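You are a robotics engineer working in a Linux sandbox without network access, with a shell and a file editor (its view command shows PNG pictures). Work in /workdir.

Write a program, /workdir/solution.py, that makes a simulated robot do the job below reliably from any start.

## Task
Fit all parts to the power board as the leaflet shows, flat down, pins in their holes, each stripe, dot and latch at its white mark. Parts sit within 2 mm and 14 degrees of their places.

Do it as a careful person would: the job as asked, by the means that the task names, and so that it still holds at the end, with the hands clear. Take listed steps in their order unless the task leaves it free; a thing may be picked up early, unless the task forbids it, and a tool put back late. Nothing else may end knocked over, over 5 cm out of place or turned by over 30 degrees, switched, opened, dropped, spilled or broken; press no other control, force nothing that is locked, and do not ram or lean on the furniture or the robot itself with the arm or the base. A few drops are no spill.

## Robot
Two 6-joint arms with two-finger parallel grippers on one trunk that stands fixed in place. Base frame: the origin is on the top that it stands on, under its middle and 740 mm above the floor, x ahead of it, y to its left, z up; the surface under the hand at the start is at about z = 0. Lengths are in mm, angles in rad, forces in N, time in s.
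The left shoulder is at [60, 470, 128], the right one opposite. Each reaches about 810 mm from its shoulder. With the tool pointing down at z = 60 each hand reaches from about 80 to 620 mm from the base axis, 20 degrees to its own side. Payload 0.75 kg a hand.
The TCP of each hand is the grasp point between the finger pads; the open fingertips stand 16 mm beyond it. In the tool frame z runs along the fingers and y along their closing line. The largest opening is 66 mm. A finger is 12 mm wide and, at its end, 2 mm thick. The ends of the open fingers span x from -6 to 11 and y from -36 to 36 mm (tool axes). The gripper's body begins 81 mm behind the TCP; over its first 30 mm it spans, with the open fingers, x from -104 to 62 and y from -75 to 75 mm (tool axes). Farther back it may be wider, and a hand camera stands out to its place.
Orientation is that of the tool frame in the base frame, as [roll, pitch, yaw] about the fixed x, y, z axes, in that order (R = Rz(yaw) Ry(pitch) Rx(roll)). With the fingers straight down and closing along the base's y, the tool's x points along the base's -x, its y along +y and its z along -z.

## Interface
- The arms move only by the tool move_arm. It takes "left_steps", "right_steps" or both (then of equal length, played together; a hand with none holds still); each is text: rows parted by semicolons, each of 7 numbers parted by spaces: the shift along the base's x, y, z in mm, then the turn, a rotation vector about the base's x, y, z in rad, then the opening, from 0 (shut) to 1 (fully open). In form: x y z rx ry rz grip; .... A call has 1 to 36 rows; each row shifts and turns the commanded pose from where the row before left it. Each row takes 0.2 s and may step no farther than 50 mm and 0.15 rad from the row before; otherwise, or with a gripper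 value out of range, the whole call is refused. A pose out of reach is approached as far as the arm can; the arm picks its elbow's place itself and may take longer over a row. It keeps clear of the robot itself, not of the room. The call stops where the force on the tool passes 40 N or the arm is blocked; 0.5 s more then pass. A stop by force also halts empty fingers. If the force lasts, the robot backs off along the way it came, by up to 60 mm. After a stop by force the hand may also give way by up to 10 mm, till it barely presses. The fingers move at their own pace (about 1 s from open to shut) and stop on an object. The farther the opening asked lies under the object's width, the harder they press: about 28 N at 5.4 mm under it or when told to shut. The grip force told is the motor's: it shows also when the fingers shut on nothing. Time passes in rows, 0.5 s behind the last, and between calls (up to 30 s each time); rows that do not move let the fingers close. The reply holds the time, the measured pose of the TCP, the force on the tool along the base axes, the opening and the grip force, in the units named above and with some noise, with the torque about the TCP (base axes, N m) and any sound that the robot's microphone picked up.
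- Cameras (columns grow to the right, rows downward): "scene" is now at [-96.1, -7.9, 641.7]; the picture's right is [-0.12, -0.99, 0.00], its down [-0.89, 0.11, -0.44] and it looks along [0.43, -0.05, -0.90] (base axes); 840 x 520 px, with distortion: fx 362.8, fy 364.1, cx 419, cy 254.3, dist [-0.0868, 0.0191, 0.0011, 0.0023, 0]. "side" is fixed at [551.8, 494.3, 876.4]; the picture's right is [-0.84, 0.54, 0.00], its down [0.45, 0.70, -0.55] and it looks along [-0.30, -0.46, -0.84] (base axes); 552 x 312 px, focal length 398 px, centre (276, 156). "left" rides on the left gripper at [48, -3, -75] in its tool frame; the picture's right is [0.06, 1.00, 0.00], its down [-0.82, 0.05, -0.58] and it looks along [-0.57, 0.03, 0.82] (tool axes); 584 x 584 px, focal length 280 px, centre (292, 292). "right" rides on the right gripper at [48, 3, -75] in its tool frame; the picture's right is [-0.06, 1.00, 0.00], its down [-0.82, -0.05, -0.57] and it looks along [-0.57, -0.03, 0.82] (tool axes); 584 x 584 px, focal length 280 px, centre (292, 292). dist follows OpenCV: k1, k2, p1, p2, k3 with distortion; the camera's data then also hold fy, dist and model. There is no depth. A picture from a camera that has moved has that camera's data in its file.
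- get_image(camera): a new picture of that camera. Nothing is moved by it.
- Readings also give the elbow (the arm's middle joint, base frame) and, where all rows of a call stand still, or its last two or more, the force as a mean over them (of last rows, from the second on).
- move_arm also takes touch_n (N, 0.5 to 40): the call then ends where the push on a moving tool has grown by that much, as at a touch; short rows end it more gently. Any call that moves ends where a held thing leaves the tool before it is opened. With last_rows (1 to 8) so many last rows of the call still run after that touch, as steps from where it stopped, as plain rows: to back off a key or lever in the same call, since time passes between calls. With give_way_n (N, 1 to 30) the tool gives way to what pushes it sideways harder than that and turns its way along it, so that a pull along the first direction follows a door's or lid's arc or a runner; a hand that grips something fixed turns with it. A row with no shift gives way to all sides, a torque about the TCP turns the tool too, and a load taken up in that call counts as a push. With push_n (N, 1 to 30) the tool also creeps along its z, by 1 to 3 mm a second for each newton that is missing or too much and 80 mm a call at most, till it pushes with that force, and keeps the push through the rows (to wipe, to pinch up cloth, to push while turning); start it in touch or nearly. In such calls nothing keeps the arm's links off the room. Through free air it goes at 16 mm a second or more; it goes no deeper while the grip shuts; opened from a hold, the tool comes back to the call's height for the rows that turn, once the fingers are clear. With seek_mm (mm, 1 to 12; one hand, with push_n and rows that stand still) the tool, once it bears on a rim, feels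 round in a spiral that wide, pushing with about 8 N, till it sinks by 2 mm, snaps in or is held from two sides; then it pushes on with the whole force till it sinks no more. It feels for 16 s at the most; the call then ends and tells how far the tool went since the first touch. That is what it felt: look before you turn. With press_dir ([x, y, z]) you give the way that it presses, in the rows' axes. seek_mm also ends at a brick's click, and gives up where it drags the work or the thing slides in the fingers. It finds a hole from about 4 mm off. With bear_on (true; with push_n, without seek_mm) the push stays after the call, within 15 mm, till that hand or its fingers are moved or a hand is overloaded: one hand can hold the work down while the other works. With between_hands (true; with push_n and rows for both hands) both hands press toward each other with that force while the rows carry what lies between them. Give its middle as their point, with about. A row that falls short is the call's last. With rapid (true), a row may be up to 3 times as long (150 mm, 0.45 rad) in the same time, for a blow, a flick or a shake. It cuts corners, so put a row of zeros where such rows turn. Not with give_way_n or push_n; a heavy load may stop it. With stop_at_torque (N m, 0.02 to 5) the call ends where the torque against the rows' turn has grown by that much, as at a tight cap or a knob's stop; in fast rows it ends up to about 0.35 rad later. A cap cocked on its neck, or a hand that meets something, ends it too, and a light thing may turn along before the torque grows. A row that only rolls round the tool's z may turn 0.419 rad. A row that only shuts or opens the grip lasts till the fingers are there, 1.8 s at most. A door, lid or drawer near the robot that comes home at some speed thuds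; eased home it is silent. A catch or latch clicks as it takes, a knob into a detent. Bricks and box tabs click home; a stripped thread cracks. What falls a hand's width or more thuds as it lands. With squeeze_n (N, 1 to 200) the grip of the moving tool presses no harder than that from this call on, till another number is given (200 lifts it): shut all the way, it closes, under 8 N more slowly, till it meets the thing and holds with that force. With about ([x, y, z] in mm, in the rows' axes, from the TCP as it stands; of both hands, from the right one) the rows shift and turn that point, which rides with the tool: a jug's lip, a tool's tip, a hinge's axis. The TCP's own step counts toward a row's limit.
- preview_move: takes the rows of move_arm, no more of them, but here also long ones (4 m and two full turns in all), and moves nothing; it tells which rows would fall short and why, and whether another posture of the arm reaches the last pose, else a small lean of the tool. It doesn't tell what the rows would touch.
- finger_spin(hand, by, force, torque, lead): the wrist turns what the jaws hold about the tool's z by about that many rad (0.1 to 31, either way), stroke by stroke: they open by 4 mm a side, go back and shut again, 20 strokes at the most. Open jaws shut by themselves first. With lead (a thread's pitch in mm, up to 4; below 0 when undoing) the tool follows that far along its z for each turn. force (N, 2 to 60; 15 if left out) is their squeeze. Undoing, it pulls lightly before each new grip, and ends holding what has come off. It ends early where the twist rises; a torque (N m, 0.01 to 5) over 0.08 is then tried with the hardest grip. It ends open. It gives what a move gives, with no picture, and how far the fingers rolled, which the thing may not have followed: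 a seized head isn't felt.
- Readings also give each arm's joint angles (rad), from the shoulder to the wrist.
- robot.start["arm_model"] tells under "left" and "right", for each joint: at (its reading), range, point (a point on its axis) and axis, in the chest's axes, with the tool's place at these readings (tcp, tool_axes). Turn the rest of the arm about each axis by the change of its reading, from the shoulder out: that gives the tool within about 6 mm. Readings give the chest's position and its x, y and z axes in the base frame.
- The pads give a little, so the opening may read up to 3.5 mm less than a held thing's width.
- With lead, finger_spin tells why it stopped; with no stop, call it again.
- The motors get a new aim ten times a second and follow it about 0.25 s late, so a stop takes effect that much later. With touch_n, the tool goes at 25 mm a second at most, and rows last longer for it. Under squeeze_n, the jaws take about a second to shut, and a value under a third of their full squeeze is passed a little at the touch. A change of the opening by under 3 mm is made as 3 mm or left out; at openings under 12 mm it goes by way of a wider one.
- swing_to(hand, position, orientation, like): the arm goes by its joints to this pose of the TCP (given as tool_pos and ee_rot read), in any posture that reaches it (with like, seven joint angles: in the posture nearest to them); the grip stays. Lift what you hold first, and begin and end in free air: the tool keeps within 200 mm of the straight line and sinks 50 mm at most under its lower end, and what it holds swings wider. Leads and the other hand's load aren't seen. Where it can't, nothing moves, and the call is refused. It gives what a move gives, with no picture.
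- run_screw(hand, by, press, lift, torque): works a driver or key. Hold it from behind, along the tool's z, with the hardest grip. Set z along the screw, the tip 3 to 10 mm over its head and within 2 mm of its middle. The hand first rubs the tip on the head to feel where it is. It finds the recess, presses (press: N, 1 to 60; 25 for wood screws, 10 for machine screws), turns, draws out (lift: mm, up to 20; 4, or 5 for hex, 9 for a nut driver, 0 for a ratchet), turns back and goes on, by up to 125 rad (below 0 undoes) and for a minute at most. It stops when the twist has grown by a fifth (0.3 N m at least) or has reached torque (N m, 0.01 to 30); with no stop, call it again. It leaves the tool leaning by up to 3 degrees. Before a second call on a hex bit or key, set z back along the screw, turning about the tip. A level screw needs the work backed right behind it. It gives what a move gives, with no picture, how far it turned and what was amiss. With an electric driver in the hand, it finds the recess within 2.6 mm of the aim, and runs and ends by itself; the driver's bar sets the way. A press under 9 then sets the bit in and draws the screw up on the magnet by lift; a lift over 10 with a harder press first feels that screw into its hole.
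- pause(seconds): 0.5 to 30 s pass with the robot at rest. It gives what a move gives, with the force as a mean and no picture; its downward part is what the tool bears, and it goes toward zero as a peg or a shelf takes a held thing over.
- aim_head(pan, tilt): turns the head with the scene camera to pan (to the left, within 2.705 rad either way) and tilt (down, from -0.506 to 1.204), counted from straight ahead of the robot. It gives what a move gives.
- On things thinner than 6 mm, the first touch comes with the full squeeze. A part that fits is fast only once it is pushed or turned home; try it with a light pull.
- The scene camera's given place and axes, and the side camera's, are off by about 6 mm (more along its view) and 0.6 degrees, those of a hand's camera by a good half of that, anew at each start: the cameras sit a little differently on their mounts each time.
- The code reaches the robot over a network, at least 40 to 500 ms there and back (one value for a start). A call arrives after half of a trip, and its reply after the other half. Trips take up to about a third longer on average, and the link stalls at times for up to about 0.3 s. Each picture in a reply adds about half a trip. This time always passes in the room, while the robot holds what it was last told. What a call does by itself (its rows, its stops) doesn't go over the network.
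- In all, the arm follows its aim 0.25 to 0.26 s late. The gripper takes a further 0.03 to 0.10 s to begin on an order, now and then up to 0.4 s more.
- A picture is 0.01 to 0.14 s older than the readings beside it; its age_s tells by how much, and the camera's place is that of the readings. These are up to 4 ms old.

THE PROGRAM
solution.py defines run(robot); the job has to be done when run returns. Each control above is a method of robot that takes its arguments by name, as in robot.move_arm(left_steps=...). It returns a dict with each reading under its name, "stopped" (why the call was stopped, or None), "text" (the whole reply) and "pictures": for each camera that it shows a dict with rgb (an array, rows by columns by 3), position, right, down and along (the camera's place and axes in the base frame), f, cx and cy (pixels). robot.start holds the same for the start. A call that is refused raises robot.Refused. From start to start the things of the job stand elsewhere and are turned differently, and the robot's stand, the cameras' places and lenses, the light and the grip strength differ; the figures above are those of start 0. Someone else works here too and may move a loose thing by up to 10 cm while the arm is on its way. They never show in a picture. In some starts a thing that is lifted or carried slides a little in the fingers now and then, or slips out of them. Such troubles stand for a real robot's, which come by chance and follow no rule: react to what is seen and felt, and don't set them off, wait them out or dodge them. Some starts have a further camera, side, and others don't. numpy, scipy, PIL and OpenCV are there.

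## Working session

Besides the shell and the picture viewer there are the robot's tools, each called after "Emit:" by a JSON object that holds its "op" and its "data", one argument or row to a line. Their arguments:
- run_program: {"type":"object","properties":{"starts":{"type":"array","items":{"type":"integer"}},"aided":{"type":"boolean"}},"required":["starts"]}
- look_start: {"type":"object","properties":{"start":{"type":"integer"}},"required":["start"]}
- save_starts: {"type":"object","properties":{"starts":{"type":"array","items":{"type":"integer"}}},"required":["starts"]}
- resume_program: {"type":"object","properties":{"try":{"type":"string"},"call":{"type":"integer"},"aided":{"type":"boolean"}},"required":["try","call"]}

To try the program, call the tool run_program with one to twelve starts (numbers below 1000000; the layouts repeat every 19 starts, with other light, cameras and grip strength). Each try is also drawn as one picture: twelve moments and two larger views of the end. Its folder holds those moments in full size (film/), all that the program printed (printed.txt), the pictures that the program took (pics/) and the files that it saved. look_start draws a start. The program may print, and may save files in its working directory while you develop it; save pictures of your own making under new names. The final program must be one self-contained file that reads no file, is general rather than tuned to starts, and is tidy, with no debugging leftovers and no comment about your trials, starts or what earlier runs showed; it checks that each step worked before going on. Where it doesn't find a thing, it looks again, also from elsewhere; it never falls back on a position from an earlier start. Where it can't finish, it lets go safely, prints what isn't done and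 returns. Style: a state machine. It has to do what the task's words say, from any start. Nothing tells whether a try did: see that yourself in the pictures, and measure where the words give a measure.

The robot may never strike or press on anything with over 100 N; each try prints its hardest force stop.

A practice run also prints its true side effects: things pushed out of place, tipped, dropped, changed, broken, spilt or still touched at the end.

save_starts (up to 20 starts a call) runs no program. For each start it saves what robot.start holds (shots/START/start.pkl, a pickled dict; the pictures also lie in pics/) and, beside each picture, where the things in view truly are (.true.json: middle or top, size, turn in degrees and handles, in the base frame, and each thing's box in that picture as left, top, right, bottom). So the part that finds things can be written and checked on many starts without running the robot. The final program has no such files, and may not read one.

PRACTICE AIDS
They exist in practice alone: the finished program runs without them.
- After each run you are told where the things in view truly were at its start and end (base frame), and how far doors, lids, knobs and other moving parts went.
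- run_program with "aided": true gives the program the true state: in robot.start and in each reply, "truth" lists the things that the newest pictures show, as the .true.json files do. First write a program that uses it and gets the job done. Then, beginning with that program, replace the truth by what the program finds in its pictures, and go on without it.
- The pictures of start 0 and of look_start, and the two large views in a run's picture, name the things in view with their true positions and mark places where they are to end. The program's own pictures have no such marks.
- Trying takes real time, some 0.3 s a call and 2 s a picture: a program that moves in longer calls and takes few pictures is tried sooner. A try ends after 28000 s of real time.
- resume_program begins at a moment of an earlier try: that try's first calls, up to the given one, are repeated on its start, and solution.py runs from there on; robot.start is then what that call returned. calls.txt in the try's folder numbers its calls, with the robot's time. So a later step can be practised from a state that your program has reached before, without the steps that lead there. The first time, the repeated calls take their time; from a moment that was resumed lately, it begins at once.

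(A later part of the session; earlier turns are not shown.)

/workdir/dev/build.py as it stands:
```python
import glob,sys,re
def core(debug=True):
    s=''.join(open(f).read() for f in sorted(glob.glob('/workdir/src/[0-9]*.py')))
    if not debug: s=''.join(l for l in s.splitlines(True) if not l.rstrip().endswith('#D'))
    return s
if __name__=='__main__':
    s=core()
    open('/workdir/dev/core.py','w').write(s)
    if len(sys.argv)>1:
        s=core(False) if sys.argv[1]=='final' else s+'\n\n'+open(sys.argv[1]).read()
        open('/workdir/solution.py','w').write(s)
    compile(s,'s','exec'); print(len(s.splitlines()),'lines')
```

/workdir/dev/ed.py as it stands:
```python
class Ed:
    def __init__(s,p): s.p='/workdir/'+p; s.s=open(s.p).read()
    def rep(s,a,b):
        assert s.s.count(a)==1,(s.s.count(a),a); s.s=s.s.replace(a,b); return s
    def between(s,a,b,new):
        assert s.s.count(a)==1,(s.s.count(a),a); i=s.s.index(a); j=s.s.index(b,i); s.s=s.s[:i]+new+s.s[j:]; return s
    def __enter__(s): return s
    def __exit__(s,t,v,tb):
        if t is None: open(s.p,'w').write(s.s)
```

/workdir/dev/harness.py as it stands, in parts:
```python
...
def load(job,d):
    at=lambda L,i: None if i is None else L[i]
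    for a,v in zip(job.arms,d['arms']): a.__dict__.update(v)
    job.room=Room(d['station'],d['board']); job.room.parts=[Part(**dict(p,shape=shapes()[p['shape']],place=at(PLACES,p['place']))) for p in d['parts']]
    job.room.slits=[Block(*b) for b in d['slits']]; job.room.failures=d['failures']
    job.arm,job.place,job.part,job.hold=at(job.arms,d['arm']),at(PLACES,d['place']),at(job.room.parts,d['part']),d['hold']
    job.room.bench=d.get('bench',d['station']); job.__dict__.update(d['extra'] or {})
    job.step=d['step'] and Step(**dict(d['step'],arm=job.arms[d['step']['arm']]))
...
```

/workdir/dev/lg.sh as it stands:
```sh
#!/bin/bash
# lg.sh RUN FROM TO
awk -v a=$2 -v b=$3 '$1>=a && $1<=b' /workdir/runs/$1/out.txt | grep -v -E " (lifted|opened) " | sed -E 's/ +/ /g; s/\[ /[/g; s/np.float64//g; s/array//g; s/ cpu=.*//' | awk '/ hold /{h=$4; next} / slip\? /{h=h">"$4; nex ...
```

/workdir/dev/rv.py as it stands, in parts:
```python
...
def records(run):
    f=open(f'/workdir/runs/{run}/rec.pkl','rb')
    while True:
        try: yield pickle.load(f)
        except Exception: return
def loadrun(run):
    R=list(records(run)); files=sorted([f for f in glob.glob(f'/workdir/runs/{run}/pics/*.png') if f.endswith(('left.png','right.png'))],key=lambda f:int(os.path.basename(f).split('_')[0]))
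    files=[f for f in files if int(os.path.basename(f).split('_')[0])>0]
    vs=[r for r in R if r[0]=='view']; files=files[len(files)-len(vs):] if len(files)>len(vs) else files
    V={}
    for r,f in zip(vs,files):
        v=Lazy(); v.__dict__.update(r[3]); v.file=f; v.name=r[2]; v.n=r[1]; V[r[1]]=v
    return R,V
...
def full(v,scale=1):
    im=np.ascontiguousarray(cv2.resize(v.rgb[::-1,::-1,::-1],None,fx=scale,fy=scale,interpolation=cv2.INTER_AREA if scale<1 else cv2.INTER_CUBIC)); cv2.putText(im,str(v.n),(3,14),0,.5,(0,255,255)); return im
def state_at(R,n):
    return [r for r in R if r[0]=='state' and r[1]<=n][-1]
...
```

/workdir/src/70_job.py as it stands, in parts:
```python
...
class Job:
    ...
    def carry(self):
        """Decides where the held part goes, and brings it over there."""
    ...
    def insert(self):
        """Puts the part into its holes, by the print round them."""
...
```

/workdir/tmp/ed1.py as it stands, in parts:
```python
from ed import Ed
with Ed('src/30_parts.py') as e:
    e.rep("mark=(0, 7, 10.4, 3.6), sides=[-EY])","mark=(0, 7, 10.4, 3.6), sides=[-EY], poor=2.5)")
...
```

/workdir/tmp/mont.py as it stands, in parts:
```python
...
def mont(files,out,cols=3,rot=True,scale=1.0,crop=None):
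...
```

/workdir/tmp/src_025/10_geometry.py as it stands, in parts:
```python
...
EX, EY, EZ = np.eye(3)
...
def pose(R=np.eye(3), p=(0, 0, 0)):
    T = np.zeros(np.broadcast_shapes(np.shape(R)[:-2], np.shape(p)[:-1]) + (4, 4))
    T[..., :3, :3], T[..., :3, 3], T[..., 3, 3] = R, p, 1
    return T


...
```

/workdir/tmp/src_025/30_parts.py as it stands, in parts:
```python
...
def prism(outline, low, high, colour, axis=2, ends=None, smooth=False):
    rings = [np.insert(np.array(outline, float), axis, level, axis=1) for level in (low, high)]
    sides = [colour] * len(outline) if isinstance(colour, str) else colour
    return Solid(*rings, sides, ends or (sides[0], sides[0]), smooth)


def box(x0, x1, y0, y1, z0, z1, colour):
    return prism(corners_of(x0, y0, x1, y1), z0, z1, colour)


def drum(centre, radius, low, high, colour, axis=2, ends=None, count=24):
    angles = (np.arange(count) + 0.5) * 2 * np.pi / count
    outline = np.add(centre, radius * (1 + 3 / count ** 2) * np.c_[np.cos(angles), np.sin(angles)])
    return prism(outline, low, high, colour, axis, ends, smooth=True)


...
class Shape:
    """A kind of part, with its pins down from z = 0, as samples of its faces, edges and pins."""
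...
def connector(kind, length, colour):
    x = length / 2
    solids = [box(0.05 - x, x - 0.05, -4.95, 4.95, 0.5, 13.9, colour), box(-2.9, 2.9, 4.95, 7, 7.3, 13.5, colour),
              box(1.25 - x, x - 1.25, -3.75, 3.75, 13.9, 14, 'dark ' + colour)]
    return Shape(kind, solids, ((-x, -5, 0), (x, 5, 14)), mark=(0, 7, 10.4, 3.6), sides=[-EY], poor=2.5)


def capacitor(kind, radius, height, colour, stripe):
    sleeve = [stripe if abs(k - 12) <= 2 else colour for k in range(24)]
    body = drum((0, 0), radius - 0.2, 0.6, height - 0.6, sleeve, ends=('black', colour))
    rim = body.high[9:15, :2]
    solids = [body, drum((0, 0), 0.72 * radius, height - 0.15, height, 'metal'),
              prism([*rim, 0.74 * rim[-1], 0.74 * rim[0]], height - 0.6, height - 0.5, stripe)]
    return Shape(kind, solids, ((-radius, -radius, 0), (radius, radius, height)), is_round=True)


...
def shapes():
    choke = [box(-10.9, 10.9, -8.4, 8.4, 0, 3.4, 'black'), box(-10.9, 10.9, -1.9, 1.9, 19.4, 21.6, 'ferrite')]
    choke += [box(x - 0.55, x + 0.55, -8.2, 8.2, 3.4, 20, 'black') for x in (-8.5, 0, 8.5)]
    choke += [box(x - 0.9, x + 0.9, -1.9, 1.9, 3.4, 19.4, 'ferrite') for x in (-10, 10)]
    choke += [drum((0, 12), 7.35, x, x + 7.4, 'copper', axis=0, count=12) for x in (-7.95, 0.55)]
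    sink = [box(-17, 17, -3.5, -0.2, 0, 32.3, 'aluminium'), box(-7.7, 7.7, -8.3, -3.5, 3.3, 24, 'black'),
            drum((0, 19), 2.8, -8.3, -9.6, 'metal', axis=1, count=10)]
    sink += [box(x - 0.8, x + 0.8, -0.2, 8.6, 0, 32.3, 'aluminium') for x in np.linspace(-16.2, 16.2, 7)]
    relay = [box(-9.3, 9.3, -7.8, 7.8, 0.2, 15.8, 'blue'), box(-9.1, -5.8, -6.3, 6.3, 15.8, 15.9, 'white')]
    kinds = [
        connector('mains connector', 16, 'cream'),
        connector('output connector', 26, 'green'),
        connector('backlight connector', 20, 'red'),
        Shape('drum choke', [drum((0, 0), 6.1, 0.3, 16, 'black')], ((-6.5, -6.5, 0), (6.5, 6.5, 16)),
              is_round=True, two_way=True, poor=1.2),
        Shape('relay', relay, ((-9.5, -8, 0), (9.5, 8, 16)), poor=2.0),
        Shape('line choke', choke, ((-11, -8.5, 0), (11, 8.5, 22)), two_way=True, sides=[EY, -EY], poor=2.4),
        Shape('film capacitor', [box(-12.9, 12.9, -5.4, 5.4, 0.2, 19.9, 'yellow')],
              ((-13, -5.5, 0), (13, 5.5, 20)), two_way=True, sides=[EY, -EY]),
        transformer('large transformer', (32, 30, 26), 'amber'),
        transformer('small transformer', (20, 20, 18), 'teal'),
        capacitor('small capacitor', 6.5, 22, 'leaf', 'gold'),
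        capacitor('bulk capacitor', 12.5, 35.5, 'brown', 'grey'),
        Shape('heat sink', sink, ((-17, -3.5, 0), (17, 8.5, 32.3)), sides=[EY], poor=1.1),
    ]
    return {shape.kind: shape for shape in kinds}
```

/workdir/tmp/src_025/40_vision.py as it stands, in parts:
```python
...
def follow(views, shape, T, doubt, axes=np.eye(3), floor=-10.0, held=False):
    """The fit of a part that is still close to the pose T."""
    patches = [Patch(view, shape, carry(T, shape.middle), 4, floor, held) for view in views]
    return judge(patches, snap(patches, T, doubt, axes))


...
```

View /workdir/tmp/a.png

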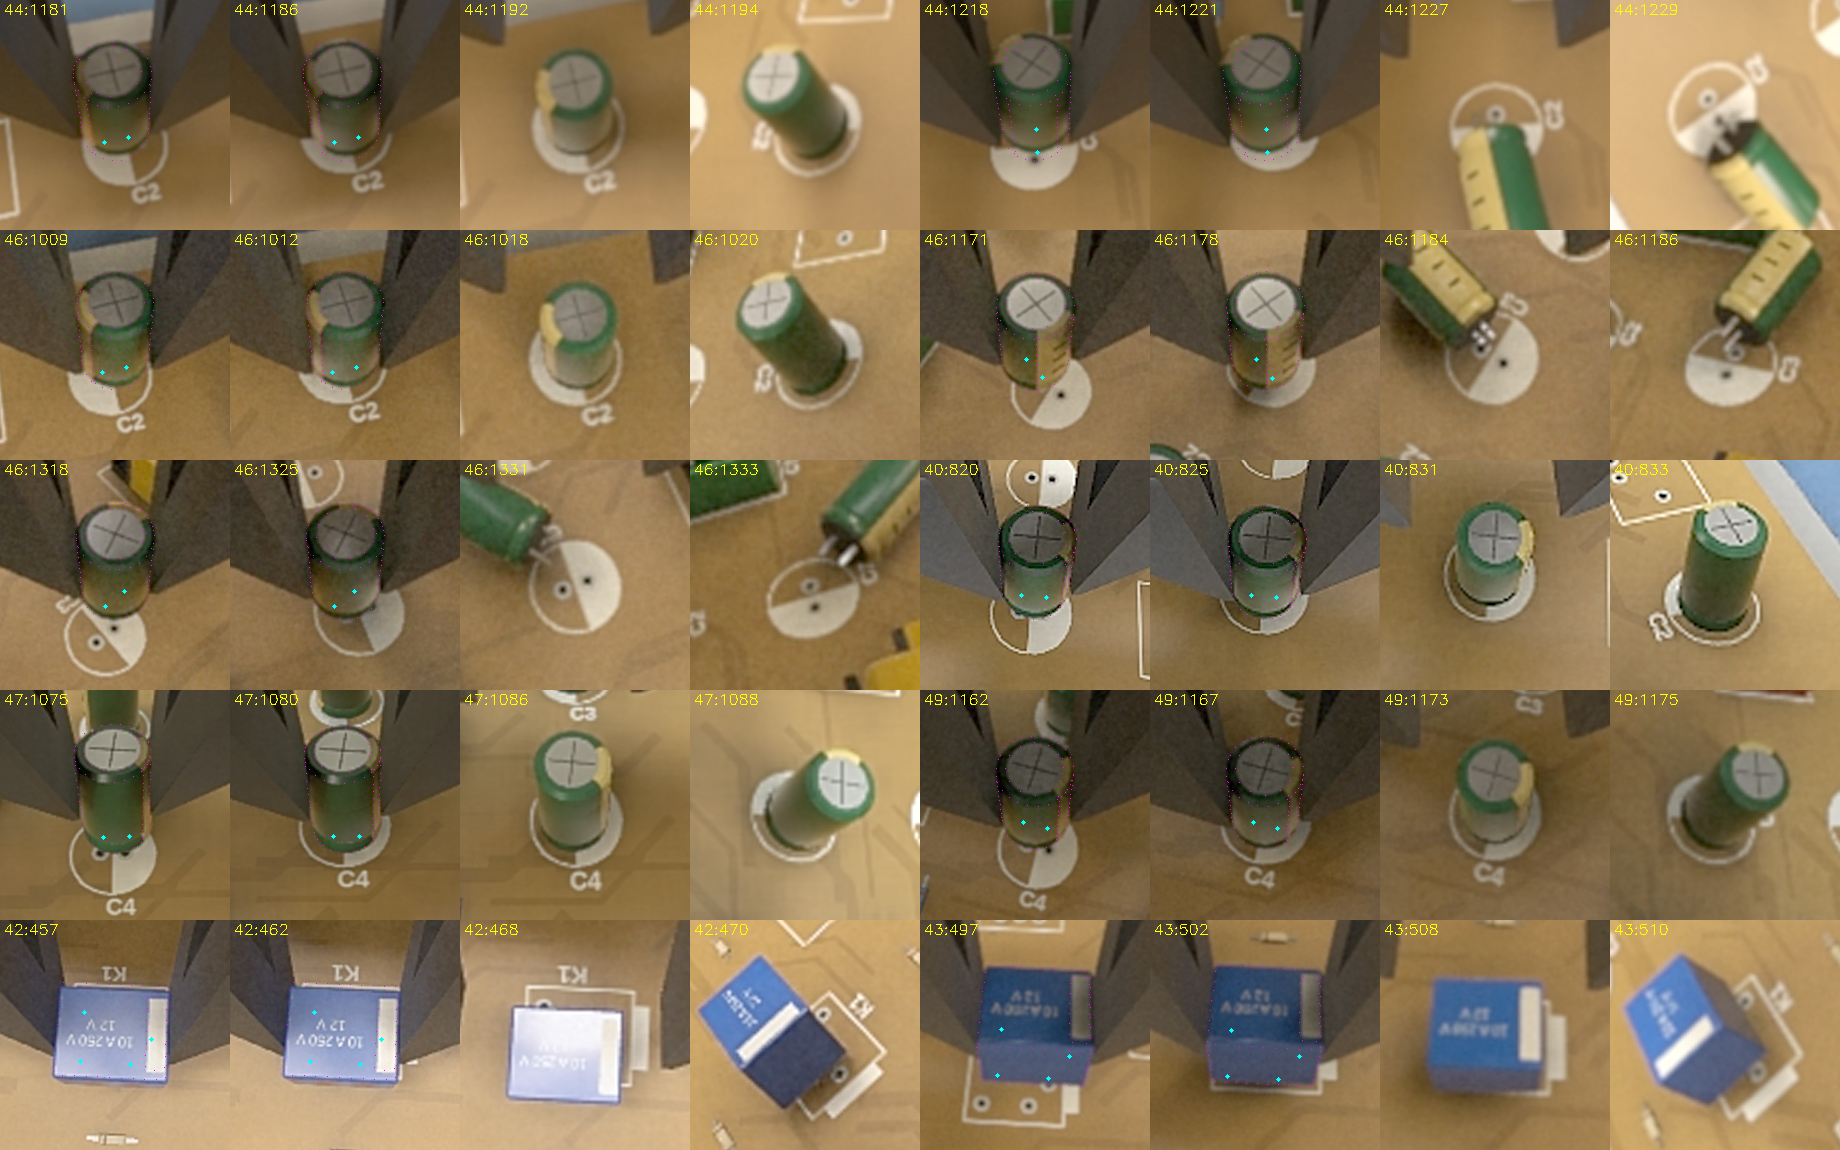

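```bash
cd /workdir; python3 - <<'E'
import json,glob,collections
seen=collections.defaultdict(list)
for f in glob.glob('shots/*/pics/*scene*.true.json')+glob.glob('shots/*/*.true.json'):
    d=json.load(open(f)); d=d if isinstance(d,list) else d.get('things',d)
    for t in d: seen[t['name'].rstrip('0123456789 _')].append(t)
for k,v in seen.items():
    print(k,len(v),{a:b for a,b in v[0].items() if a not in('name','box')}, collections.Counter(tuple(t.get('size',[])) for t in v).most_common(2))
E
grep -a -h "CHECK" runs/025_start*/out.txt | sed -E 's/\[ +/[/g; s/ +/ /g' | awk '{k=$3; gsub(/\[/,"",$16); if($5>2){s[k]+=$16;n[k]++;q[k]+=$16*$16}} END{for(k in s) printf "%s %.1f+-%.1f  ",k,s[k]/n[k],sqrt(q[k]/n[k]-(s[k]/n[k])^2)}'
```

```text
power board 19 {'centre': [310.0, 10.0, 19.0], 'size': [268.0, 178.0, 21.0], 'yaw': -90.0, 'tilt': 0, 'foot_top_z': [8.0, 29.0]} [((268.0, 178.0, 21.0), 19)]
mains connector 19 {'centre': [196.0, 336.0, 8.0], 'size': [16.0, 12.0, 18.0], 'yaw': 179.0, 'tilt': 105, 'foot_top_z': [0.0, 16.0]} [((16.0, 12.0, 18.0), 19)]
output connector 19 {'centre': [312.0, -328.0, 6.0], 'size': [26.0, 12.0, 18.0], 'yaw': 11.0, 'tilt': 90, 'foot_top_z': [0.0, 12.0]} [((26.0, 12.0, 18.0), 19)]
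backlight connector 19 {'centre': [188.0, -410.0, 5.0], 'size': [20.0, 12.0, 18.0], 'yaw': -10.0, 'tilt': 70, 'foot_top_z': [-4.0, 14.0]} [((20.0, 12.0, 18.0), 19)]
relay 19 {'centre': [180.0, 195.0, 20.0], 'size': [19.0, 16.0, 20.0], 'yaw': 35.0, 'tilt': 0, 'foot_top_z': [10.0, 30.0]} [((19.0, 16.0, 20.0), 19)]
drum choke 19 {'centre': [180.0, 36.0, 14.0], 'size': [13.0, 13.0, 20.0], 'yaw': 37.0, 'tilt': 90, 'foot_top_z': [5.0, 23.0]} [((13.0, 13.0, 20.0), 19)]
film capacitor 38 {'centre': [154.0, 338.0, 10.0], 'size': [26.0, 11.0, 24.0], 'yaw': 107.0, 'tilt': 90, 'foot_top_z': [0.0, 20.0]} [((26.0, 11.0, 24.0), 38)]
line choke 19 {'centre': [305.0, 245.0, 23.0], 'size': [22.0, 17.0, 26.0], 'yaw': -90.0, 'tilt': 0, 'foot_top_z': [10.0, 36.0]} [((22.0, 17.0, 26.0), 19)]
small transformer 19 {'centre': [438.0, -69.0, 19.0], 'size': [20.0, 20.0, 22.0], 'yaw': -34.0, 'tilt': 0, 'foot_top_z': [8.0, 31.0]} [((20.0, 20.0, 22.0), 19)]
large transformer 19 {'centre': [438.0, 42.0, 23.0], 'size': [32.0, 30.0, 30.0], 'yaw': 135.0, 'tilt': 0, 'foot_top_z': [8.0, 39.0]} [((32.0, 30.0, 30.0), 19)]
small capacitor 76 {'centre': [94.0, -193.0, 7.0], 'size': [13.0, 13.0, 26.0], 'yaw': 110.0, 'tilt': 90, 'foot_top_z': [0.0, 13.0]} [((13.0, 13.0, 26.0), 76)]
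heat sink 19 {'centre': [314.0, 364.0, 9.0], 'size': [34.0, 17.0, 37.0], 'yaw': 16.0, 'tilt': 90, 'foot_top_z': [0.0, 18.0]} [((34.0, 17.0, 37.0), 19)]
D1 -0.1+-0.0  C2 -1.5+-1.6  C3 -1.4+-1.5  C4 -1.1+-0.4  C5 -0.8+-0.4  T1 0.3+-0.4  T2 0.0+-0.4  CX1 -0.3+-0.4  CX2 -0.2+-0.3  K1 -0.1+-1.5  CN1 -0.7+-0.5  L1 0.2+-0.3  CN2 -1.1+-0.9  L2 1.8+-3.7  CN3 -0.8+-0.5  C1 0.3+-0.3  
```

```bash
cd /workdir; python3 - <<'E'
import json,glob,collections
seen=collections.defaultdict(list)
for f in glob.glob('shots/*/pics/*scene*.true.json')+glob.glob('shots/*/*.true.json'):
    d=json.load(open(f)); d=d if isinstance(d,list) else d.get('things',d)
    for t in d:
        if t['tilt']<4: seen[t['name'].rstrip('0123456789 _')].append(tuple(t['foot_top_z']))
for k,v in seen.items(): print(k,collections.Counter(v).most_common(6))
E
cd dev; export PYTHONPATH=.:$PYTHONPATH; cat > ../tmp/z2.py <<'E'
from rv import *
import collections
D=collections.defaultdict(list)
for run in sorted(glob.glob('/workdir/runs/025_start*')):
  R=list(records(os.path.basename(run)))
  for r in R:
    if r[0]=='fit' and r[2]=='examined':
      kind,T,_=r[3]
      if T[2,2]>0.99: D[kind].append(round(T[2,3],1))
for k,v in D.items(): print(k,sorted(v))
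E
python3 ../tmp/z2.py | sed 's/np.float64//g; s/[(),]//g'
```

```text
power board [((8.0, 29.0), 19)]
relay [((0.0, 20.0), 9), ((8.0, 28.0), 5), ((10.0, 30.0), 2)]
line choke [((10.0, 36.0), 13), ((10.0, 37.0), 1)]
small transformer [((8.0, 31.0), 7), ((10.0, 33.0), 5), ((10.0, 32.0), 3)]
large transformer [((8.0, 39.0), 7), ((10.0, 40.0), 4), ((10.0, 41.0), 4), ((8.0, 40.0), 2)]
small capacitor [((10.0, 36.0), 14), ((10.0, 35.0), 7)]
film capacitor [((10.0, 34.0), 7)]
mains connector [((10.0, 28.0), 2), ((10.0, 27.0), 1)]
drum choke [((10.0, 30.0), 1)]
heat sink [((10.0, 46.0), 6)]
output connector [((10.0, 28.0), 1), ((10.0, 27.0), 1)]
mains connector [13.0 13.0 13.1 13.2 13.2 13.2 13.3 13.4 13.4]
output connector [12.2 12.8 12.9 13.0 13.0 13.1 13.1 13.2 13.3 13.5 13.7]
backlight connector [12.0 13.0 13.1 13.1 13.1 13.2 13.3 13.4 13.4 13.5]
drum choke [13.5 13.5 13.6 13.6 13.6 13.9 13.9 14.1 14.2 14.2 23.8]
relay [4.2 4.2 4.4 4.6 11.7 12.5 13.4 17.9 18.0 18.4 27.7 27.7]
line choke [13.9 14.2 14.3 14.4 14.4 14.5 14.7 18.5 18.8]
film capacitor [13.2 13.5 13.5 13.5 13.5 13.5 13.5 13.6 13.6 13.6 13.8 13.9 13.9 14.0 14.0 14.0 14.1 14.1]
large transformer [12.7 12.9 13.0 13.5 13.6 13.7 13.9 14.1 14.2 14.7 19.4]
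small transformer [12.7 12.7 13.9 14.2 14.3 14.3 14.4 14.5 14.6]
small capacitor [3.8 12.4 12.6 12.6 12.6 12.7 12.7 12.7 12.8 12.9 12.9 12.9 13.0 13.0 13.0 13.0 13.0 13.0 13.0 13.1 13.1 13.1 13.2 13.2 13.2 13.2 13.2 13.3 13.3 13.3 13.3 13.4 13.4 13.6 13.6 22.6 22.6 22.8 23.0]
bulk capacitor [13.9 14.3 14.4 14.5 14.5 14.6 14.7]
heat sink [13.4 13.5 13.6 13.6 13.7 13.8 13.8 13.9 13.9 13.9 14.0 14.0 14.0 14.1 23.4]
```

```bash
cd /workdir/dev; export PYTHONPATH=.:$PYTHONPATH; python3 build.py; cat > cases.py <<'E'
"""cases(runs, tag): (run, n, kind, T, views, floor) for recorded fits."""
from rv import *
def cases(pattern,tag,kinds=None):
  for run in sorted(glob.glob('/workdir/runs/'+pattern)):
    run=os.path.basename(run)
    if not os.path.exists(f'/workdir/runs/{run}/rec.pkl'): continue
    R,V=loadrun(run); ns=sorted(V)
    for r in R:
      if r[0]=='fit' and r[2].startswith(tag) and (not kinds or r[3][0] in kinds):
        kind,T,k=r[3]; yield run,r[1],kind,T,[V[n] for n in ns if n<=r[1]][-k:]
E
cat > ../tmp/z3.py <<'E'
from cases import *
def cap(h,lo=0.6,r=6.5):
    radius=r;height=h;colour='leaf';stripe='gold'
    sleeve = [stripe if abs(k - 12) <= 2 else colour for k in range(24)]
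    body = drum((0, 0), radius - 0.2, lo, height - 0.6, sleeve, ends=('black', colour)); rim = body.high[9:15, :2]
    return Shape('small capacitor', [body, drum((0, 0), 0.72 * radius, height - 0.15, height, 'metal'), prism([*rim, 0.74 * rim[-1], 0.74 * rim[0]], height - 0.6, height - 0.5, stripe)], ((-radius, -radius, 0), (radius, radius, height)), is_round=True)
def con(kind,length,colour,h,lo=.5):
    x = length / 2
    return Shape(kind, [box(0.05 - x, x - 0.05, -4.95, 4.95, lo, h-.1, colour), box(-2.9, 2.9, 4.95, 7, h-6.7, h-.5, colour), box(1.25 - x, x - 1.25, -3.75, 3.75, h-.1, h, 'dark ' + colour)], ((-x, -5, 0), (x, 5, 14)), mark=(0, 7, 10.4, 3.6))
def test(kind,make,hs):
  C=list(cases('025_*','examined',[kind]))
  for up in(1,0):
    cs=[c for c in C if (c[3][2,2]>.99 if up else abs(c[3][2,2])<.3)][:14]
    for h in hs:
      s=make(h); F=[follow(v,s,T,(2,2,2,.1,.1,.1),floor=T[2,3] if up else -10) for _,_,_,T,v in cs]
      print(kind,'up' if up else 'lying',h,'q %.2f'%np.mean([f.quality for f in F]),'z %.1f'%np.median([f.pose[2,3] for f in F]),len(cs))
test('small capacitor',cap,(20,20.5,21,21.5,22))
test('output connector',lambda h:con('output connector',26,'green',h),(12.5,13,13.5,14))
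test('backlight connector',lambda h:con('backlight connector',20,'red',h),(12.5,13,13.5,14))
E
python3 ../tmp/z3.py
```

```text
2447 lines
small capacitor up 20 q 3.25 z 14.8 14
small capacitor up 20.5 q 3.23 z 14.3 14
small capacitor up 21 q 3.21 z 13.9 14
small capacitor up 21.5 q 3.18 z 13.5 14
small capacitor up 22 q 3.13 z 13.1 14
small capacitor lying 20 q 4.00 z 6.8 14
small capacitor lying 20.5 q 4.11 z 7.1 14
small capacitor lying 21 q 4.11 z 7.0 14
small capacitor lying 21.5 q 4.08 z 6.8 14
small capacitor lying 22 q 4.04 z 6.9 14
output connector up 12.5 q 3.83 z 14.3 11
output connector up 13 q 3.74 z 13.9 11
output connector up 13.5 q 3.68 z 13.5 11
output connector up 14 q 3.61 z 13.1 11
output connector lying 12.5 q 4.21 z 12.4 6
output connector lying 13 q 4.24 z 12.3 6
output connector lying 13.5 q 4.17 z 12.4 6
output connector lying 14 q 4.05 z 12.4 6
backlight connector up 12.5 q 4.59 z 14.5 10
backlight connector up 13 q 4.55 z 14.0 10
backlight connector up 13.5 q 4.49 z 13.6 10
backlight connector up 14 q 4.46 z 13.1 10
backlight connector lying 12.5 q 4.43 z 21.6 1
backlight connector lying 13 q 4.37 z 21.6 1
backlight connector lying 13.5 q 4.32 z 21.5 1
backlight connector lying 14 q 4.26 z 21.4 1
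```

```bash
cd /workdir; python3 - <<'E'
import sys; sys.path.insert(0,'dev')
from ed import Ed
with Ed('src/30_parts.py') as e:
    e.between("    solids = [box(0.05 - x, x - 0.05, -4.95","def capacitor(","""    solids = [box(0.05 - x, x - 0.05, -4.95, 4.95, 0.5, 12.9, colour), box(-2.9, 2.9, 4.95, 7, 6.3, 12.5, colour),
              box(1.25 - x, x - 1.25, -3.75, 3.75, 12.9, 13, 'dark ' + colour)]
    return Shape(kind, solids, ((-x, -5, 0), (x, 5, 13.5)), mark=(0, 7, 9.4, 3.6), sides=[-EY], poor=2.5)


""")
    e.rep("6.5, 22, 'leaf'","6.5, 21, 'leaf'"); e.rep("12.5, 35.5, 'brown'","12.5, 35.9, 'brown'")
    e.rep("0.2, 19.9, 'yellow'","0.2, 19.6, 'yellow'"); e.rep("6.1, 0.3, 16, 'black'","6.1, 0.3, 15.8, 'black'")
E
sed -n '/^def connector/,/^def transformer/p' src/30_parts.py; awk '$1>=1200 && $1<=1221' runs/025_start44/out.txt | sed -E 's/ +/ /g' | grep -v board | cut -c1-120; echo; awk '$1>=424 && $1<=462' runs/025_start42/out.txt | sed -E 's/ +/ /g' | grep -v board| cut -c1-120 | head -50
```

```text
def connector(kind, length, colour):
    x = length / 2
    solids = [box(0.05 - x, x - 0.05, -4.95, 4.95, 0.5, 12.9, colour), box(-2.9, 2.9, 4.95, 7, 6.3, 12.5, colour),
              box(1.25 - x, x - 1.25, -3.75, 3.75, 12.9, 13, 'dark ' + colour)]
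    return Shape(kind, solids, ((-x, -5, 0), (x, 5, 13.5)), mark=(0, 7, 9.4, 3.6), sides=[-EY], poor=2.5)


def capacitor(kind, radius, height, colour, stripe):
    sleeve = [stripe if abs(k - 12) <= 2 else colour for k in range(24)]
    body = drum((0, 0), radius - 0.2, 0.6, height - 0.6, sleeve, ends=('black', colour))
    rim = body.high[9:15, :2]
    solids = [body, drum((0, 0), 0.72 * radius, height - 0.15, height, 'metal'),
              prism([*rim, 0.74 * rim[-1], 0.74 * rim[0]], height - 0.6, height - 0.5, stripe)]
    return Shape(kind, solids, ((-radius, -radius, 0), (radius, radius, height)), is_round=True)


def transformer(kind, size, colour):
1201 CHECK C2 q 2.0 tight 1.8 [ 0.5 -0.4 -1.4 -2.4 1.9 134.2] [ 0.5 -0.4 -1.4 -2.4 1.9 134.2]
1201 examined small capacitor q 2.1 tilt 2 [ 401.5 -108.8 33.6] moved [0.1 0.1 0. ] 7
1201 == grasp C2 t=1883 cpu=112 real=4306
1201 plan right cost 0.0 final open 23.6 closing [-0. 1. 0.] tilt 2
1203 sight q 2.1 [ 0. 0.2 0. -0. 0. 1.2]
1205 sight q 2.0 [ 0.1 -0.2 -0. 0. -0. -0.2]
1207 arrived [ 0.8 -0.4 1.1] [-0. 0.3 -0.2] dz -1.1 [2.1 1. 3.2]
1208 sight q 2.3 [-0.1 0.2 0. 0. 0. -0.1]
1209 shut 11.6 of 12.6 32.8
1209 == draw_out C2 t=1891 cpu=112 real=4316
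1210 draw 7.0 [-0.4 -1.1 -4.5] 11.6
1210 == lift C2 t=1892 cpu=112 real=4320
1212 hold q 2.0 [-0.2 0. -0.1 -0. 0.4 -0.6] open 11.6
1212 slip? q 2.5 [ 0.2 0.1 -2.8 -0.8 3.3 0.2] 
1212 == carry C2 t=1894 cpu=112 real=4322
1212 carry cost 0.0 final [ 400.9 -108.4 24. ]
1213 == insert C2 t=1898 cpu=112 real=4326
1214 hold q 1.9 [-0.3 -0.1 -0.2 -0.1 2.7 -0.7] open 11.6
1214 miss [ 2. -0.8 39.9 2.7 0.3 0.5] [ 7.8 8.9 -0.7]
1216 hold q 1.8 [-0.2 -0. -0.2 -0.1 0.9 -0.3] open 11.6
1216 miss [-1.1 -1.5 17.7 -1.9 -0. -0.5] [0.5 0.2 2.6]
1218 hold q 1.5 [-0.2 -0.1 -0.1 -0.1 1.2 -0.1] open 11.6
1218 miss [-0.8 0.4 7.7 -1.5 -0.1 -0.8] [1.3 1.3 3.4]
1221 hold q 1.3 [-0.3 -0.1 -0.2 -0.2 1.6 0. ] open 11.6
1221 miss [ 1.4 1. 0.3 -1. -0.3 -1. ] [ 2.1 3.5 13. ]
1221 in after 0 top 3.0 [0. 0. 0.]

429 examined relay q 3.7 tilt 1 [115.9 151.2 12.2] moved [-0.1 -0.3 -0.3] 4
429 == grasp K1 t=708 cpu=71 real=1334
429 plan left cost 1.9 final open 29.6 closing [ 1. -0. 0.] tilt 19
431 sight q 3.4 [ 0.8 0.9 -0. 0. -0. 0.5]
433 sight q 3.6 [-0.2 -0.1 -0. 0. -0. 0.1]
435 arrived [0.1 1.2 0.1] [0.3 0.2 0.4] dz -0.0 [ 0.5 -0.9 3.8]
436 sight q 3.4 [ 0.1 -0.2 -0. 0. -0. 0.1]
437 shut 18.0 of 18.6 23.3
437 == draw_out K1 t=723 cpu=71 real=1349
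438 draw 10.5 [-0.4 -0.3 -4. ] 18.0
438 == lift K1 t=725 cpu=71 real=1350
440 hold q 3.1 [ 0.3 -0. 0.1 0. -1.6 -0.2] open 18.0
440 slip? q 3.6 [ 1.5 -0.1 -0. 0.1 0.6 -0.4] 
440 == carry K1 t=726 cpu=71 real=1355
440 carry cost 2.2 final [361.9 22.4 24. ]
441 == insert K1 t=734 cpu=72 real=1364
442 hold q 3.4 [-0. -0. -0. 0. 0.1 -0.1] open 18.0
442 miss [ 1.6 1.6 37. -0.2 -0.1 0. ] [-3.8 7.2 -1. ]
444 hold q 3.5 [-0. -0. -0. 0. 0.1 -0.1] open 18.0
444 miss [-2.7 -1.3 15.6 -0.3 0.1 -0. ] [ 0.2 -1.4 3.3]
446 hold q 3.6 [-0. -0. 0. 0. 0.1 -0.1] open 18.0
446 miss [-1.7 -1.4 8.6 -0.2 0.1 -0.3] [-0.1 -2.1 2.9]
449 hold q 3.6 [-0. -0. 0. 0. 0. -0.1] open 18.0
449 miss [ 0.8 0.4 2.2 -0.3 0. -0.2] [ 0. -2.1 5.5]
451 hold q 3.5 [ 0. -0. 0. -0. 0. -0.] open 18.0
451 miss [ 1.3 -0.7 2.6 -0.2 -0.1 0.1] [-3.7 11.1 3.1]
453 hold q 3.5 [-0. -0. -0. 0. 0.1 -0.1] open 18.0
453 miss [-1.8 -4.1 10.7 -0.4 0.2 0. ] [-0.2 -0.1 -4.2]
455 hold q 3.5 [-0. -0. -0. 0. 0.1 -0.1] open 18.0
455 miss [ 4.5 -0.7 18.1 -0.2 -0.2 -0. ] [ 1.7 -4.6 -3.3]
457 hold q 3.4 [-0. -0. -0.1 0. 0. -0.1] open 18.0
457 miss [ 3.5 0.4 13.6 -0.3 -0.4 0.2] [ 4.6 -8.6 -0.5]
460 hold q 3.6 [ 0. -0. 0.1 -0.1 -0.1 0. ] open 18.0
460 miss [ 2.7 -1.2 5.3 -1.5 -1. 0.1] [ 1.9 -3.8 2. ]
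462 hold q 3.6 [-0. -0. -0.1 0. -0. -0.1] open 18.0
462 miss [ 1.6 -0.6 2.4 -1.6 -1.6 0.2] [ 4.5 -8.8 4.7]
462 in after 1 top 5.3 [-3.7 1.6 -2.3]
```

```bash
cd /workdir; cat src/60_plan.py; dev/lg.sh 025_start39 795 831 | cut -c1-150; dev/lg.sh 025_start46 1560 1602 | cut -c1-150
```

```text
# ---------------------------------------------------------------- planning grips and rests

HOVER = 40.0  # how far from its goal the hand begins to go down
PICK_ROOM, BOARD_ROOM = 11.0, 7.0  # how much wider than a part the fingers open


def shortfall(value, wanted, scale, least):
    """A cost that grows as a value falls under what is wanted, and is endless under the least."""
    return np.where(value < least, np.inf, ((wanted - value).clip(0) / scale) ** 2)


def crowding(gaps):
    return shortfall(gaps, 4.5, 2.0, 1.2)


def grips_on(shape, frames, leans, asides, depths, slants=np.eye(3)):
    """Poses of the tool in the part's frame, and costs for how little of the part their pads cover.

    The fingers close along the frames' y, lean about it, and end so far beside and beyond the part's middle."""
    leaning, tips = ry(leans) @ DOWN, np.c_[asides, 0 * asides, depths]
    faces = np.sqrt(shape.size ** 2 @ frames ** 2) / 2 - 3
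    faces[shape.round & (abs(frames[:, 2, 1]) < 0.5), 0] = 0
    dots = np.transpose(grid((-1, 0, 1), [0], np.linspace(-1, 1, 15))) * faces[:, None] @ leaning - tips[:, None]
    inside, back = 5.5 - abs(dots[..., 0]), -dots[..., 2]
    costs = (shortfall(np.minimum(inside, back).max(1), 3.5, 1.5, 1.5) + shortfall((back * (inside > 0)).max(1), 6, 3, 2)
             + (depths / 10) ** 2 + (asides / 6) ** 2)
    R = frames @ leaning @ slants
    across = R[:, :, 1] @ (shape.hull - shape.middle).T
    tips += np.outer((across.max(1) + across.min(1)) / 2, EY) - (FINGER_X, 0, FINGER_TIP)
    return pose(R, shape.middle + np.einsum('nij,nj->ni', R, tips)), costs


def square_grips(shape, spin):
    """The grips that take a part squarely by two opposite sides: poses, costs and room."""
    leans = np.radians([10, 20, 30, 38, 44, 50, 60, 75, 90, 105, 120, 130, 136, 142, 150, 165])
    spins, leans, depths = grid(spin + np.arange(0, 6.2, np.pi / (4 if shape.round else 2)),
                                [0, *leans, *-leans, np.pi], (-7, -5, -3, -1.5, 0, 1.5, 3.5))
    grips, costs = grips_on(shape, rz(spins), leans, 0 * depths, depths)
    return grips[costs < np.inf], costs[costs < np.inf], np.full(np.isfinite(costs).sum(), PICK_ROOM)


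def makeshift_grips(part, rng, count=30000):
    """Grips at random for a part that lies awkwardly: aslant, off its middle, narrow or by its ends."""
    shape, by_ends = part.shape, rng.random(count) < 0.3
    spins = rng.uniform(0, 2 * np.pi, count) if shape.round else rng.integers(0, 4, count) * np.pi / 2
    frames, leans = rz(spins) @ rx(by_ends * rng.choice([-0.5, 0.5], count) * np.pi), rng.uniform(-np.pi, np.pi, count)
    some = (frames @ ry(leans))[:, :, 2] @ part.pose[2, :3] > 0.55
    count = some.sum()
    slants = rng.normal(0, 0.2, (count, 3)) * (1, 0, 1) * rng.random((count, 1)) ** 0.5
    asides = rng.normal(0, shape.radius / 6, count)
    grips, costs = grips_on(shape, frames[some], leans[some], asides, rng.uniform(-0.6 * shape.radius, 4, count),
                            Rotation.from_rotvec(slants).as_matrix())
    rooms = rng.uniform(5, PICK_ROOM, count)
    costs += 1 + by_ends[some] + (lengths(slants) / 0.22) ** 2 + ((PICK_ROOM - rooms) / 4) ** 2
    return grips[costs < np.inf], costs[costs < np.inf], rooms[costs < np.inf]


def width_in(shape, grips):
    """The part's width between the fingers."""
    return np.ptp(grips[..., :3, 1] @ shape.hull.T, axis=-1)


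@dataclass
class Step:
    """An arm takes the part with this grip and opening, and brings it to the pose end."""
    arm: Arm
    grip: np.ndarray
    opening: float
    end: np.ndarray
    final: bool
    cost: float


class Planner:
    """Finds the cheapest chain of grips and rests that brings a part to its place.

    The stops are poses of the part: where it is, its place, and rests. The cost of having an arm at a stop
    with a grip is guessed at first, and checked against the room once a chain would use it."""
    REST, UNCHECKED = 3.0, 0.25

    def __init__(self, room, arms, part, place, holder=None, rng=None):
        """With a holder, the part is in that arm's hand; with rng, makeshift grips are tried as well."""
        self.room, self.arms, self.part, self.shape, self.holder = room, arms, part, part.shape, holder
        self.blocks, self.goals = room.blocks(part), range(1, 2 + self.shape.two_way)
        level = holder.tool[:3, :2].T @ part.pose[:3, :3] if holder else [np.cross(EZ, part.pose[2, :3])]
        x, y, _ = min(level, key=lambda axis: abs(axis[2]))
        self.spin = math.atan2(y, x) if self.shape.round else 0.0
        square = square_grips(self.shape, self.spin)
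        if holder:
            once = [inv(part.pose) @ holder.tool], [0], [PICK_ROOM]
        else:
            once = self.best_of(*makeshift_grips(part, rng)) if rng else [column[:0] for column in square]
        self.begin(*(np.concatenate(columns) for columns in zip(square, once)))
        self.again = np.r_[square[1], np.full(len(once[1]), np.inf)].astype(np.float32)
        self.add(room.board @ place.pose @ pose(rz((np.array(self.goals) - 1) * np.pi)), BOARD_Z,
                 shortfall(-self.grips[:, 2, 2], 1, 1, 0.84) ** 0.5 * 30)

    def begin(self, grips, costs, rooms):
        self.grips, self.first, self.rooms, self.widths = grips, costs, rooms, width_in(self.shape, grips)
        self.stops, self.checked = self.part.pose[None], set()
        self.costs = self.guess(self.stops, np.where(rooms + self.widths < FULL_OPENING, 0, np.inf)[None])

    def best_of(self, grips, costs, rooms):
        self.begin(grips, costs, rooms)
        for a in range(len(self.arms)):
            self.check(0, a)
        best = np.unique(np.argsort(self.costs[0] + costs)[:, :60])
        return grips[best], costs[best], rooms[best]

    def hand(self, some, room):
        points, radii, spread = hand_balls()
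        return points + spread * (self.widths[some] + room)[:, None, None], radii

    def guess(self, stops, bare):
        """The costs at these stops, given those that don't depend on the arm."""
        bare = bare + shortfall(-stops[:, 2, :3] @ self.grips[:, :3, 2].T, 1, 0.4, 0.55) + self.UNCHECKED
        stop, grip = np.nonzero(bare < np.inf)
        costs = np.full((len(stops), len(self.arms), len(self.grips)), np.inf, np.float32)
        for first in range(0, len(stop), 10000):
            s, g = stop[first:first + 10000], grip[first:first + 10000]
            for a, arm in enumerate(self.arms):
                costs[s, a, g] = bare[s, g] + arm.strain(arm.joints_for(stops[s] @ self.grips[g]))
        return costs

    def add(self, stops, floors, extra=0.0):
        points, radii = self.hand(slice(None), BOARD_ROOM)
        points = carry(self.grips, points)
        ups, which = np.unique((stops[:, 2] - np.outer(floors, [0, 0, 0, 1])).round(3), axis=0, return_inverse=True)
        bare = np.array([crowding((points @ up[:3] + up[3] - radii).min(1)) for up in ups])[which]
        self.stops, self.costs = np.r_[self.stops, stops], np.r_[self.costs, self.guess(stops, bare + extra)]

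    def check(self, stop, a):
        arm, feasible = self.arms[a], np.flatnonzero(self.costs[stop, a] < np.inf)
        floor = self.room.floor_at(carry(self.stops[stop], self.shape.middle)) if stop else -100
        for some in np.split(feasible, range(300, len(feasible), 300)) if len(feasible) else ():
            tools = self.stops[stop] @ self.grips[some]
            points, radii = self.hand(some, BOARD_ROOM if stop in self.goals else self.rooms[some])
            points, out = carry(tools, points), way_out(tools)
            gaps = np.min([clearance(self.blocks, points, radii), arm.limb_clearance(self.blocks, arm.joints_for(tools)),
                           clearance(self.blocks, points + 15 * out[:, None], radii)], axis=0)
            extra = crowding(gaps) - crowding((points[..., 2] - radii).min(1) - floor).clip(0, 10) - self.UNCHECKED
            for failure in self.room.failures:
                extra += 3 * np.exp(-(((tools - failure) / (0.4, 0.4, 0.4, 10)) ** 2).sum((1, 2)))
            self.costs[stop, a, some] += extra + 0.3 * arm.strain(arm.joints_for(moved(tools, HOVER * out)))
        self.checked.add((stop, a))

    def free_round(self, points):
        """How much room the part would have at these points of the floor."""
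        things = self.room.fixtures() + [part.block for part in self.room.parts if part is not self.part]
        return np.min([block.distance(points + 6 * EZ) for block in things], axis=0) - self.shape.radius

    def spots(self, xs, ys, count):
        """Places of the station that are level, clear of other things and apart from each other."""
        points = carry(self.room.station, np.transpose(grid(xs, ys, [0])))
        points[:, 2] = self.room.floor_at(points)
        ring = (self.shape.radius + 2) * rz(np.arange(8) * np.pi / 4)[:, :, 0]
        level = (self.room.floor_at(points[:, None] + ring) == points[:, 2:]).all(1) & (points[:, 2] < BOARD_Z)
        for slit in self.room.slits:
            level &= slit.distance(points) > self.shape.radius
        free = self.free_round(points)
        merit = np.where(level & (free > 9), free.clip(0, 45) - 0.15 * lengths(points - self.room.board[:3, 3]), -np.inf)
        chosen = []
        while len(chosen) < count and merit.max() > -np.inf:
            chosen.append(points[merit.argmax()])
            merit[lengths(points - chosen[-1]) < 45] = -np.inf
        return chosen

    def add_rests(self, spots, downs, extra=0.0):
        """Adds the part's poses at these spots, with each of these directions of its own down."""
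        stops, floors, middle = [], [], self.shape.middle
        for spot, down in itertools.product(spots, downs):
            R = rz(np.arange(12) * np.pi / 6) @ turn_onto(down, -EZ)
            stops += list(pose(R, spot + ((self.shape.hull - middle) @ down).max() * EZ - R @ middle))
            floors += [spot[2]] * len(R)
        if stops:
            self.add(np.array(stops), floors, extra)

    def add_slits(self):
        """Adds the poses in which the part stands on the foam with its pins in slits."""
        pins, stops, slack = np.insert(PINS[self.shape.kind], 2, 0, axis=1), [], []
        for slit, angle in itertools.product(self.room.slits, (0, np.pi)):
            T = slit.pose @ pose(rz(angle)) @ pose(p=-pins[0] * EY)
            sunk = np.min([other.distance(carry(T, pins)) for other in self.room.slits], axis=0) < -0.6
            if sunk.all() and self.free_round(T[:3, 3]) > 0:
                stops.append(T)
                slack.append(slit.half[0] + pins[0, 0])
        pins_hidden = unit(carry(self.grips, self.arms[0].mount[:3, 3]) - self.shape.middle)[:, 2] > 0.45
        if stops:
            self.add(np.array(stops), np.full(len(stops), FOAM_Z),
                     shortfall(np.array(slack), 3.5, 3, 0)[:, None] + 6 * (pins_hidden & self.shape.blank))

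    def chain(self):
        """The cost of the cheapest chain by what is known, and its stops, arms and grips."""
        rests, upright = self.costs[self.goals.stop:], self.stops[self.goals.stop:, 2, 2] > 0.9
        onward, from_rests = [self.costs[self.goals].min(0)], []
        for count in range(4 if len(rests) else 0):
            from_rests.append((rests + (onward[-1] + self.again)).min((1, 2)) + self.REST)
            from_rests[-1][upright & (not self.part.spun) if count else ~upright] = np.inf
            onward.append((rests + from_rests[-1][:, None, None]).min(0))
        taking = self.costs[0] + self.first
        if self.holder:
            taking[:] = np.inf
            taking[self.arms.index(self.holder), -1] = 0
        totals = taking + onward
        totals[:2 if not self.part.spun else 0 if self.part.read else 1] = np.inf
        count, a, g = np.unravel_index(totals.argmin(), totals.shape)
        links = [(0, a, g)]
        for left in reversed(range(count)):
            stop = self.goals.stop + (rests[:, a, g] + from_rests[left]).argmin()
            links.append((stop, a, g))
            a, g = np.unravel_index((self.costs[stop] + onward[left] + self.again).argmin(), taking.shape)
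            links.append((stop, a, g))
        return totals.min(), links + [(1 + self.costs[self.goals, a, g].argmin(), a, g)]

    def solve(self):
        while True:
            cost, links = self.chain()
            unchecked = {link[:2] for link in links[bool(self.holder):]} - self.checked
            if cost == np.inf or not unchecked:
                return cost, links
            for stop, a in unchecked:
                self.check(stop, a)

    def first_step(self):
        """The first step of the cheapest chain; its cost is endless if there is none."""
        cost, links = self.solve()
        foam = [spot for side in (-1, 1) for spot in
                self.spots(FOAM_X + np.arange(-100, 101, 10), side * FOAM_Y + np.arange(-60, 61, 10), 6)]
        near = self.spots(np.arange(-200, -90, 10), np.arange(-150, 151, 10), 4)
        if cost > self.REST + 0.5:
            if self.shape.stands:
                self.add_rests(foam + near, [-EZ])
            else:
                self.add_slits()
            cost, links = self.solve()
        if cost > 2 * self.REST + 3:
            for down in (EX, -EX, EY, -EY, EZ):
                steady = any(down @ side > 0.5 for side in self.shape.sides)
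                self.add_rests(near + foam[::3], [rz(self.spin) @ down], 0 if steady else 0.7)
            cost, links = self.solve()
        self.links = links #D
        stop, a, g = links[1]
        return Step(self.arms[a], self.grips[g], self.widths[g] + self.rooms[g], self.stops[stop], stop in self.goals, cost)


def plan(room, arms, part, place, rng):
    """The first step for a part that lies loose."""
    step = Planner(room, arms, part, place).first_step()
    if step.cost > 11:
        step = min(step, Planner(room, arms, part, place, rng=rng).first_step(), key=lambda step: step.cost)
    return step
insert 796 miss [-1.6 -0.5 38.3 -0.2 0.1 -0.2] [-9.1 -9.3 -2.5] q 3.3 30
798 miss [1.2 -0. 17. 0.4 0.3 0.5] [2. 2. 3.4] q 3.2 27
800 miss [0.9 -0.6 8.3 -0.1 0.2 0.3] [3.3 1.9 2.7] q 3.3 23
803 miss [-0.3 0. -1.7 0.1 0.1 0.5] [4.4 2.8 10.4] q 3.2 21
803 in after 0 top 3.0 [0. 0. 0.]
check 811 CHECK C2 q 2.2 tight 2.2 [-0.4 0.5 -0. -0. -0. -0.2] [-0.3 0.3 -1. 0.4 -0.6 0.7]
choose examine C3 817 examined small capacitor q 4.5 tilt 90 [523.2 -316.1 6.4] moved [3.5 8.7 -4.8] 49
grasp 817 SETBACK grasp no way to grip it
recover choose examine C3 824 examined small capacitor q 4.5 tilt 89 [523.4 -316.2 6.9] moved [0.2 -0.1 0.4] 3
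grasp 824 SETBACK grasp no way to grip it
recover choose examine C3 831 examined small capacitor q 4.3 tilt 88 [523.7 -316.2 6.7] moved [0.3 -0. -0.1] 3
grasp 831 SETBACK grasp no way to grip it
recover 
check 1565 CHECK C4 q 1.4 tight 1.4 [0.4 0.1 0. -0. -0. 0.4] [0.9 -0.4 -1.1 -2.8 -0.1 -0.3]
choose examine C5 1571 examined small capacitor q 3.7 tilt 87 [467.2 -335.1 7. ] moved [-0.4 -2.1 -3. ] 37
grasp 1571 SETBACK grasp no way to grip it
recover choose examine C5 1578 examined small capacitor q 3.3 tilt 88 [467. -335.1 6.1] moved [-0.2 -0. -0.9] 27
grasp 1578 SETBACK grasp no way to grip it
recover choose examine C5 1585 examined small capacitor q 3.5 tilt 87 [466.9 -335.2 6. ] moved [-0.1 -0. -0.1] 32
grasp 1585 SETBACK grasp no way to grip it
recover choose examine C5 1592 examined small capacitor q 3.5 tilt 87 [467. -335.1 6.4] moved [0.1 0. 0.4] 7
grasp 1592 SETBACK grasp no way to grip it
recover choose examine C5 1599 examined small capacitor q 3.5 tilt 88 [466.9 -335.1 6.8] moved [-0.2 0. 0.3] 34
grasp 1599 plan right cost 19.7 rest -0 open 33.4 closing [0.3 0.4 0.9] tilt 7
1601 sight q 3.6 [0.4 -0. -0. 1.3 -1.9 0.3]
```

```bash
cd /workdir/dev; export PYTHONPATH=.:$PYTHONPATH; python3 - <<'E'
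from rv import *
ims=[]
for run,ns in (('025_start39',(813,815,817)),('025_start46',(1567,1569,1601))):
    R,V=loadrun(run); ims+=[full(V[max(k for k in V if k<=n)],.8) for n in ns]
    st=state_at(R,ns[-1])[4]; print(st['station'][:3,3],[(p['shape'][:9],carry(p['pose'],shapes()[p['shape']].middle).round(),p['pose'][:3,2].round(2)) for p in st['parts'] if p['place'] is None])
mont(ims,'/workdir/tmp/a.png',3,False)
E
```

```text
[360.33 -37.74   0.  ] [('bulk capa', array([361., 313.,  12.]), array([-0.03,  1.  ,  0.02])), ('heat sink', array([478., 247.,  29.]), array([-0.23,  0.97,  0.12])), ('heat sink', array([ 515., -277.,   14.]), array([ 0.48, -0.86, -0.18])), ('small cap', array([ 523., -316.,    6.]), array([ 0.38, -0.92,  0.  ])), ('small cap', array([ 157., -370.,    6.]), array([ 0.43, -0.91, -0.01])), ('small cap', array([ 474., -368.,    8.]), array([ 0.04, -0.99, -0.15]))]
[308.59 -46.81   0.  ] [('bulk capa', array([344., 191.,  33.]), array([-0.01, -0.01,  1.  ])), ('heat sink', array([356., 302.,   7.]), array([0.36, 0.93, 0.01])), ('heat sink', array([ 390., -227.,   32.]), array([0.03, 0.15, 0.99])), ('small cap', array([ 467., -335.,    7.]), array([ 0.56, -0.83,  0.03]))]
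```

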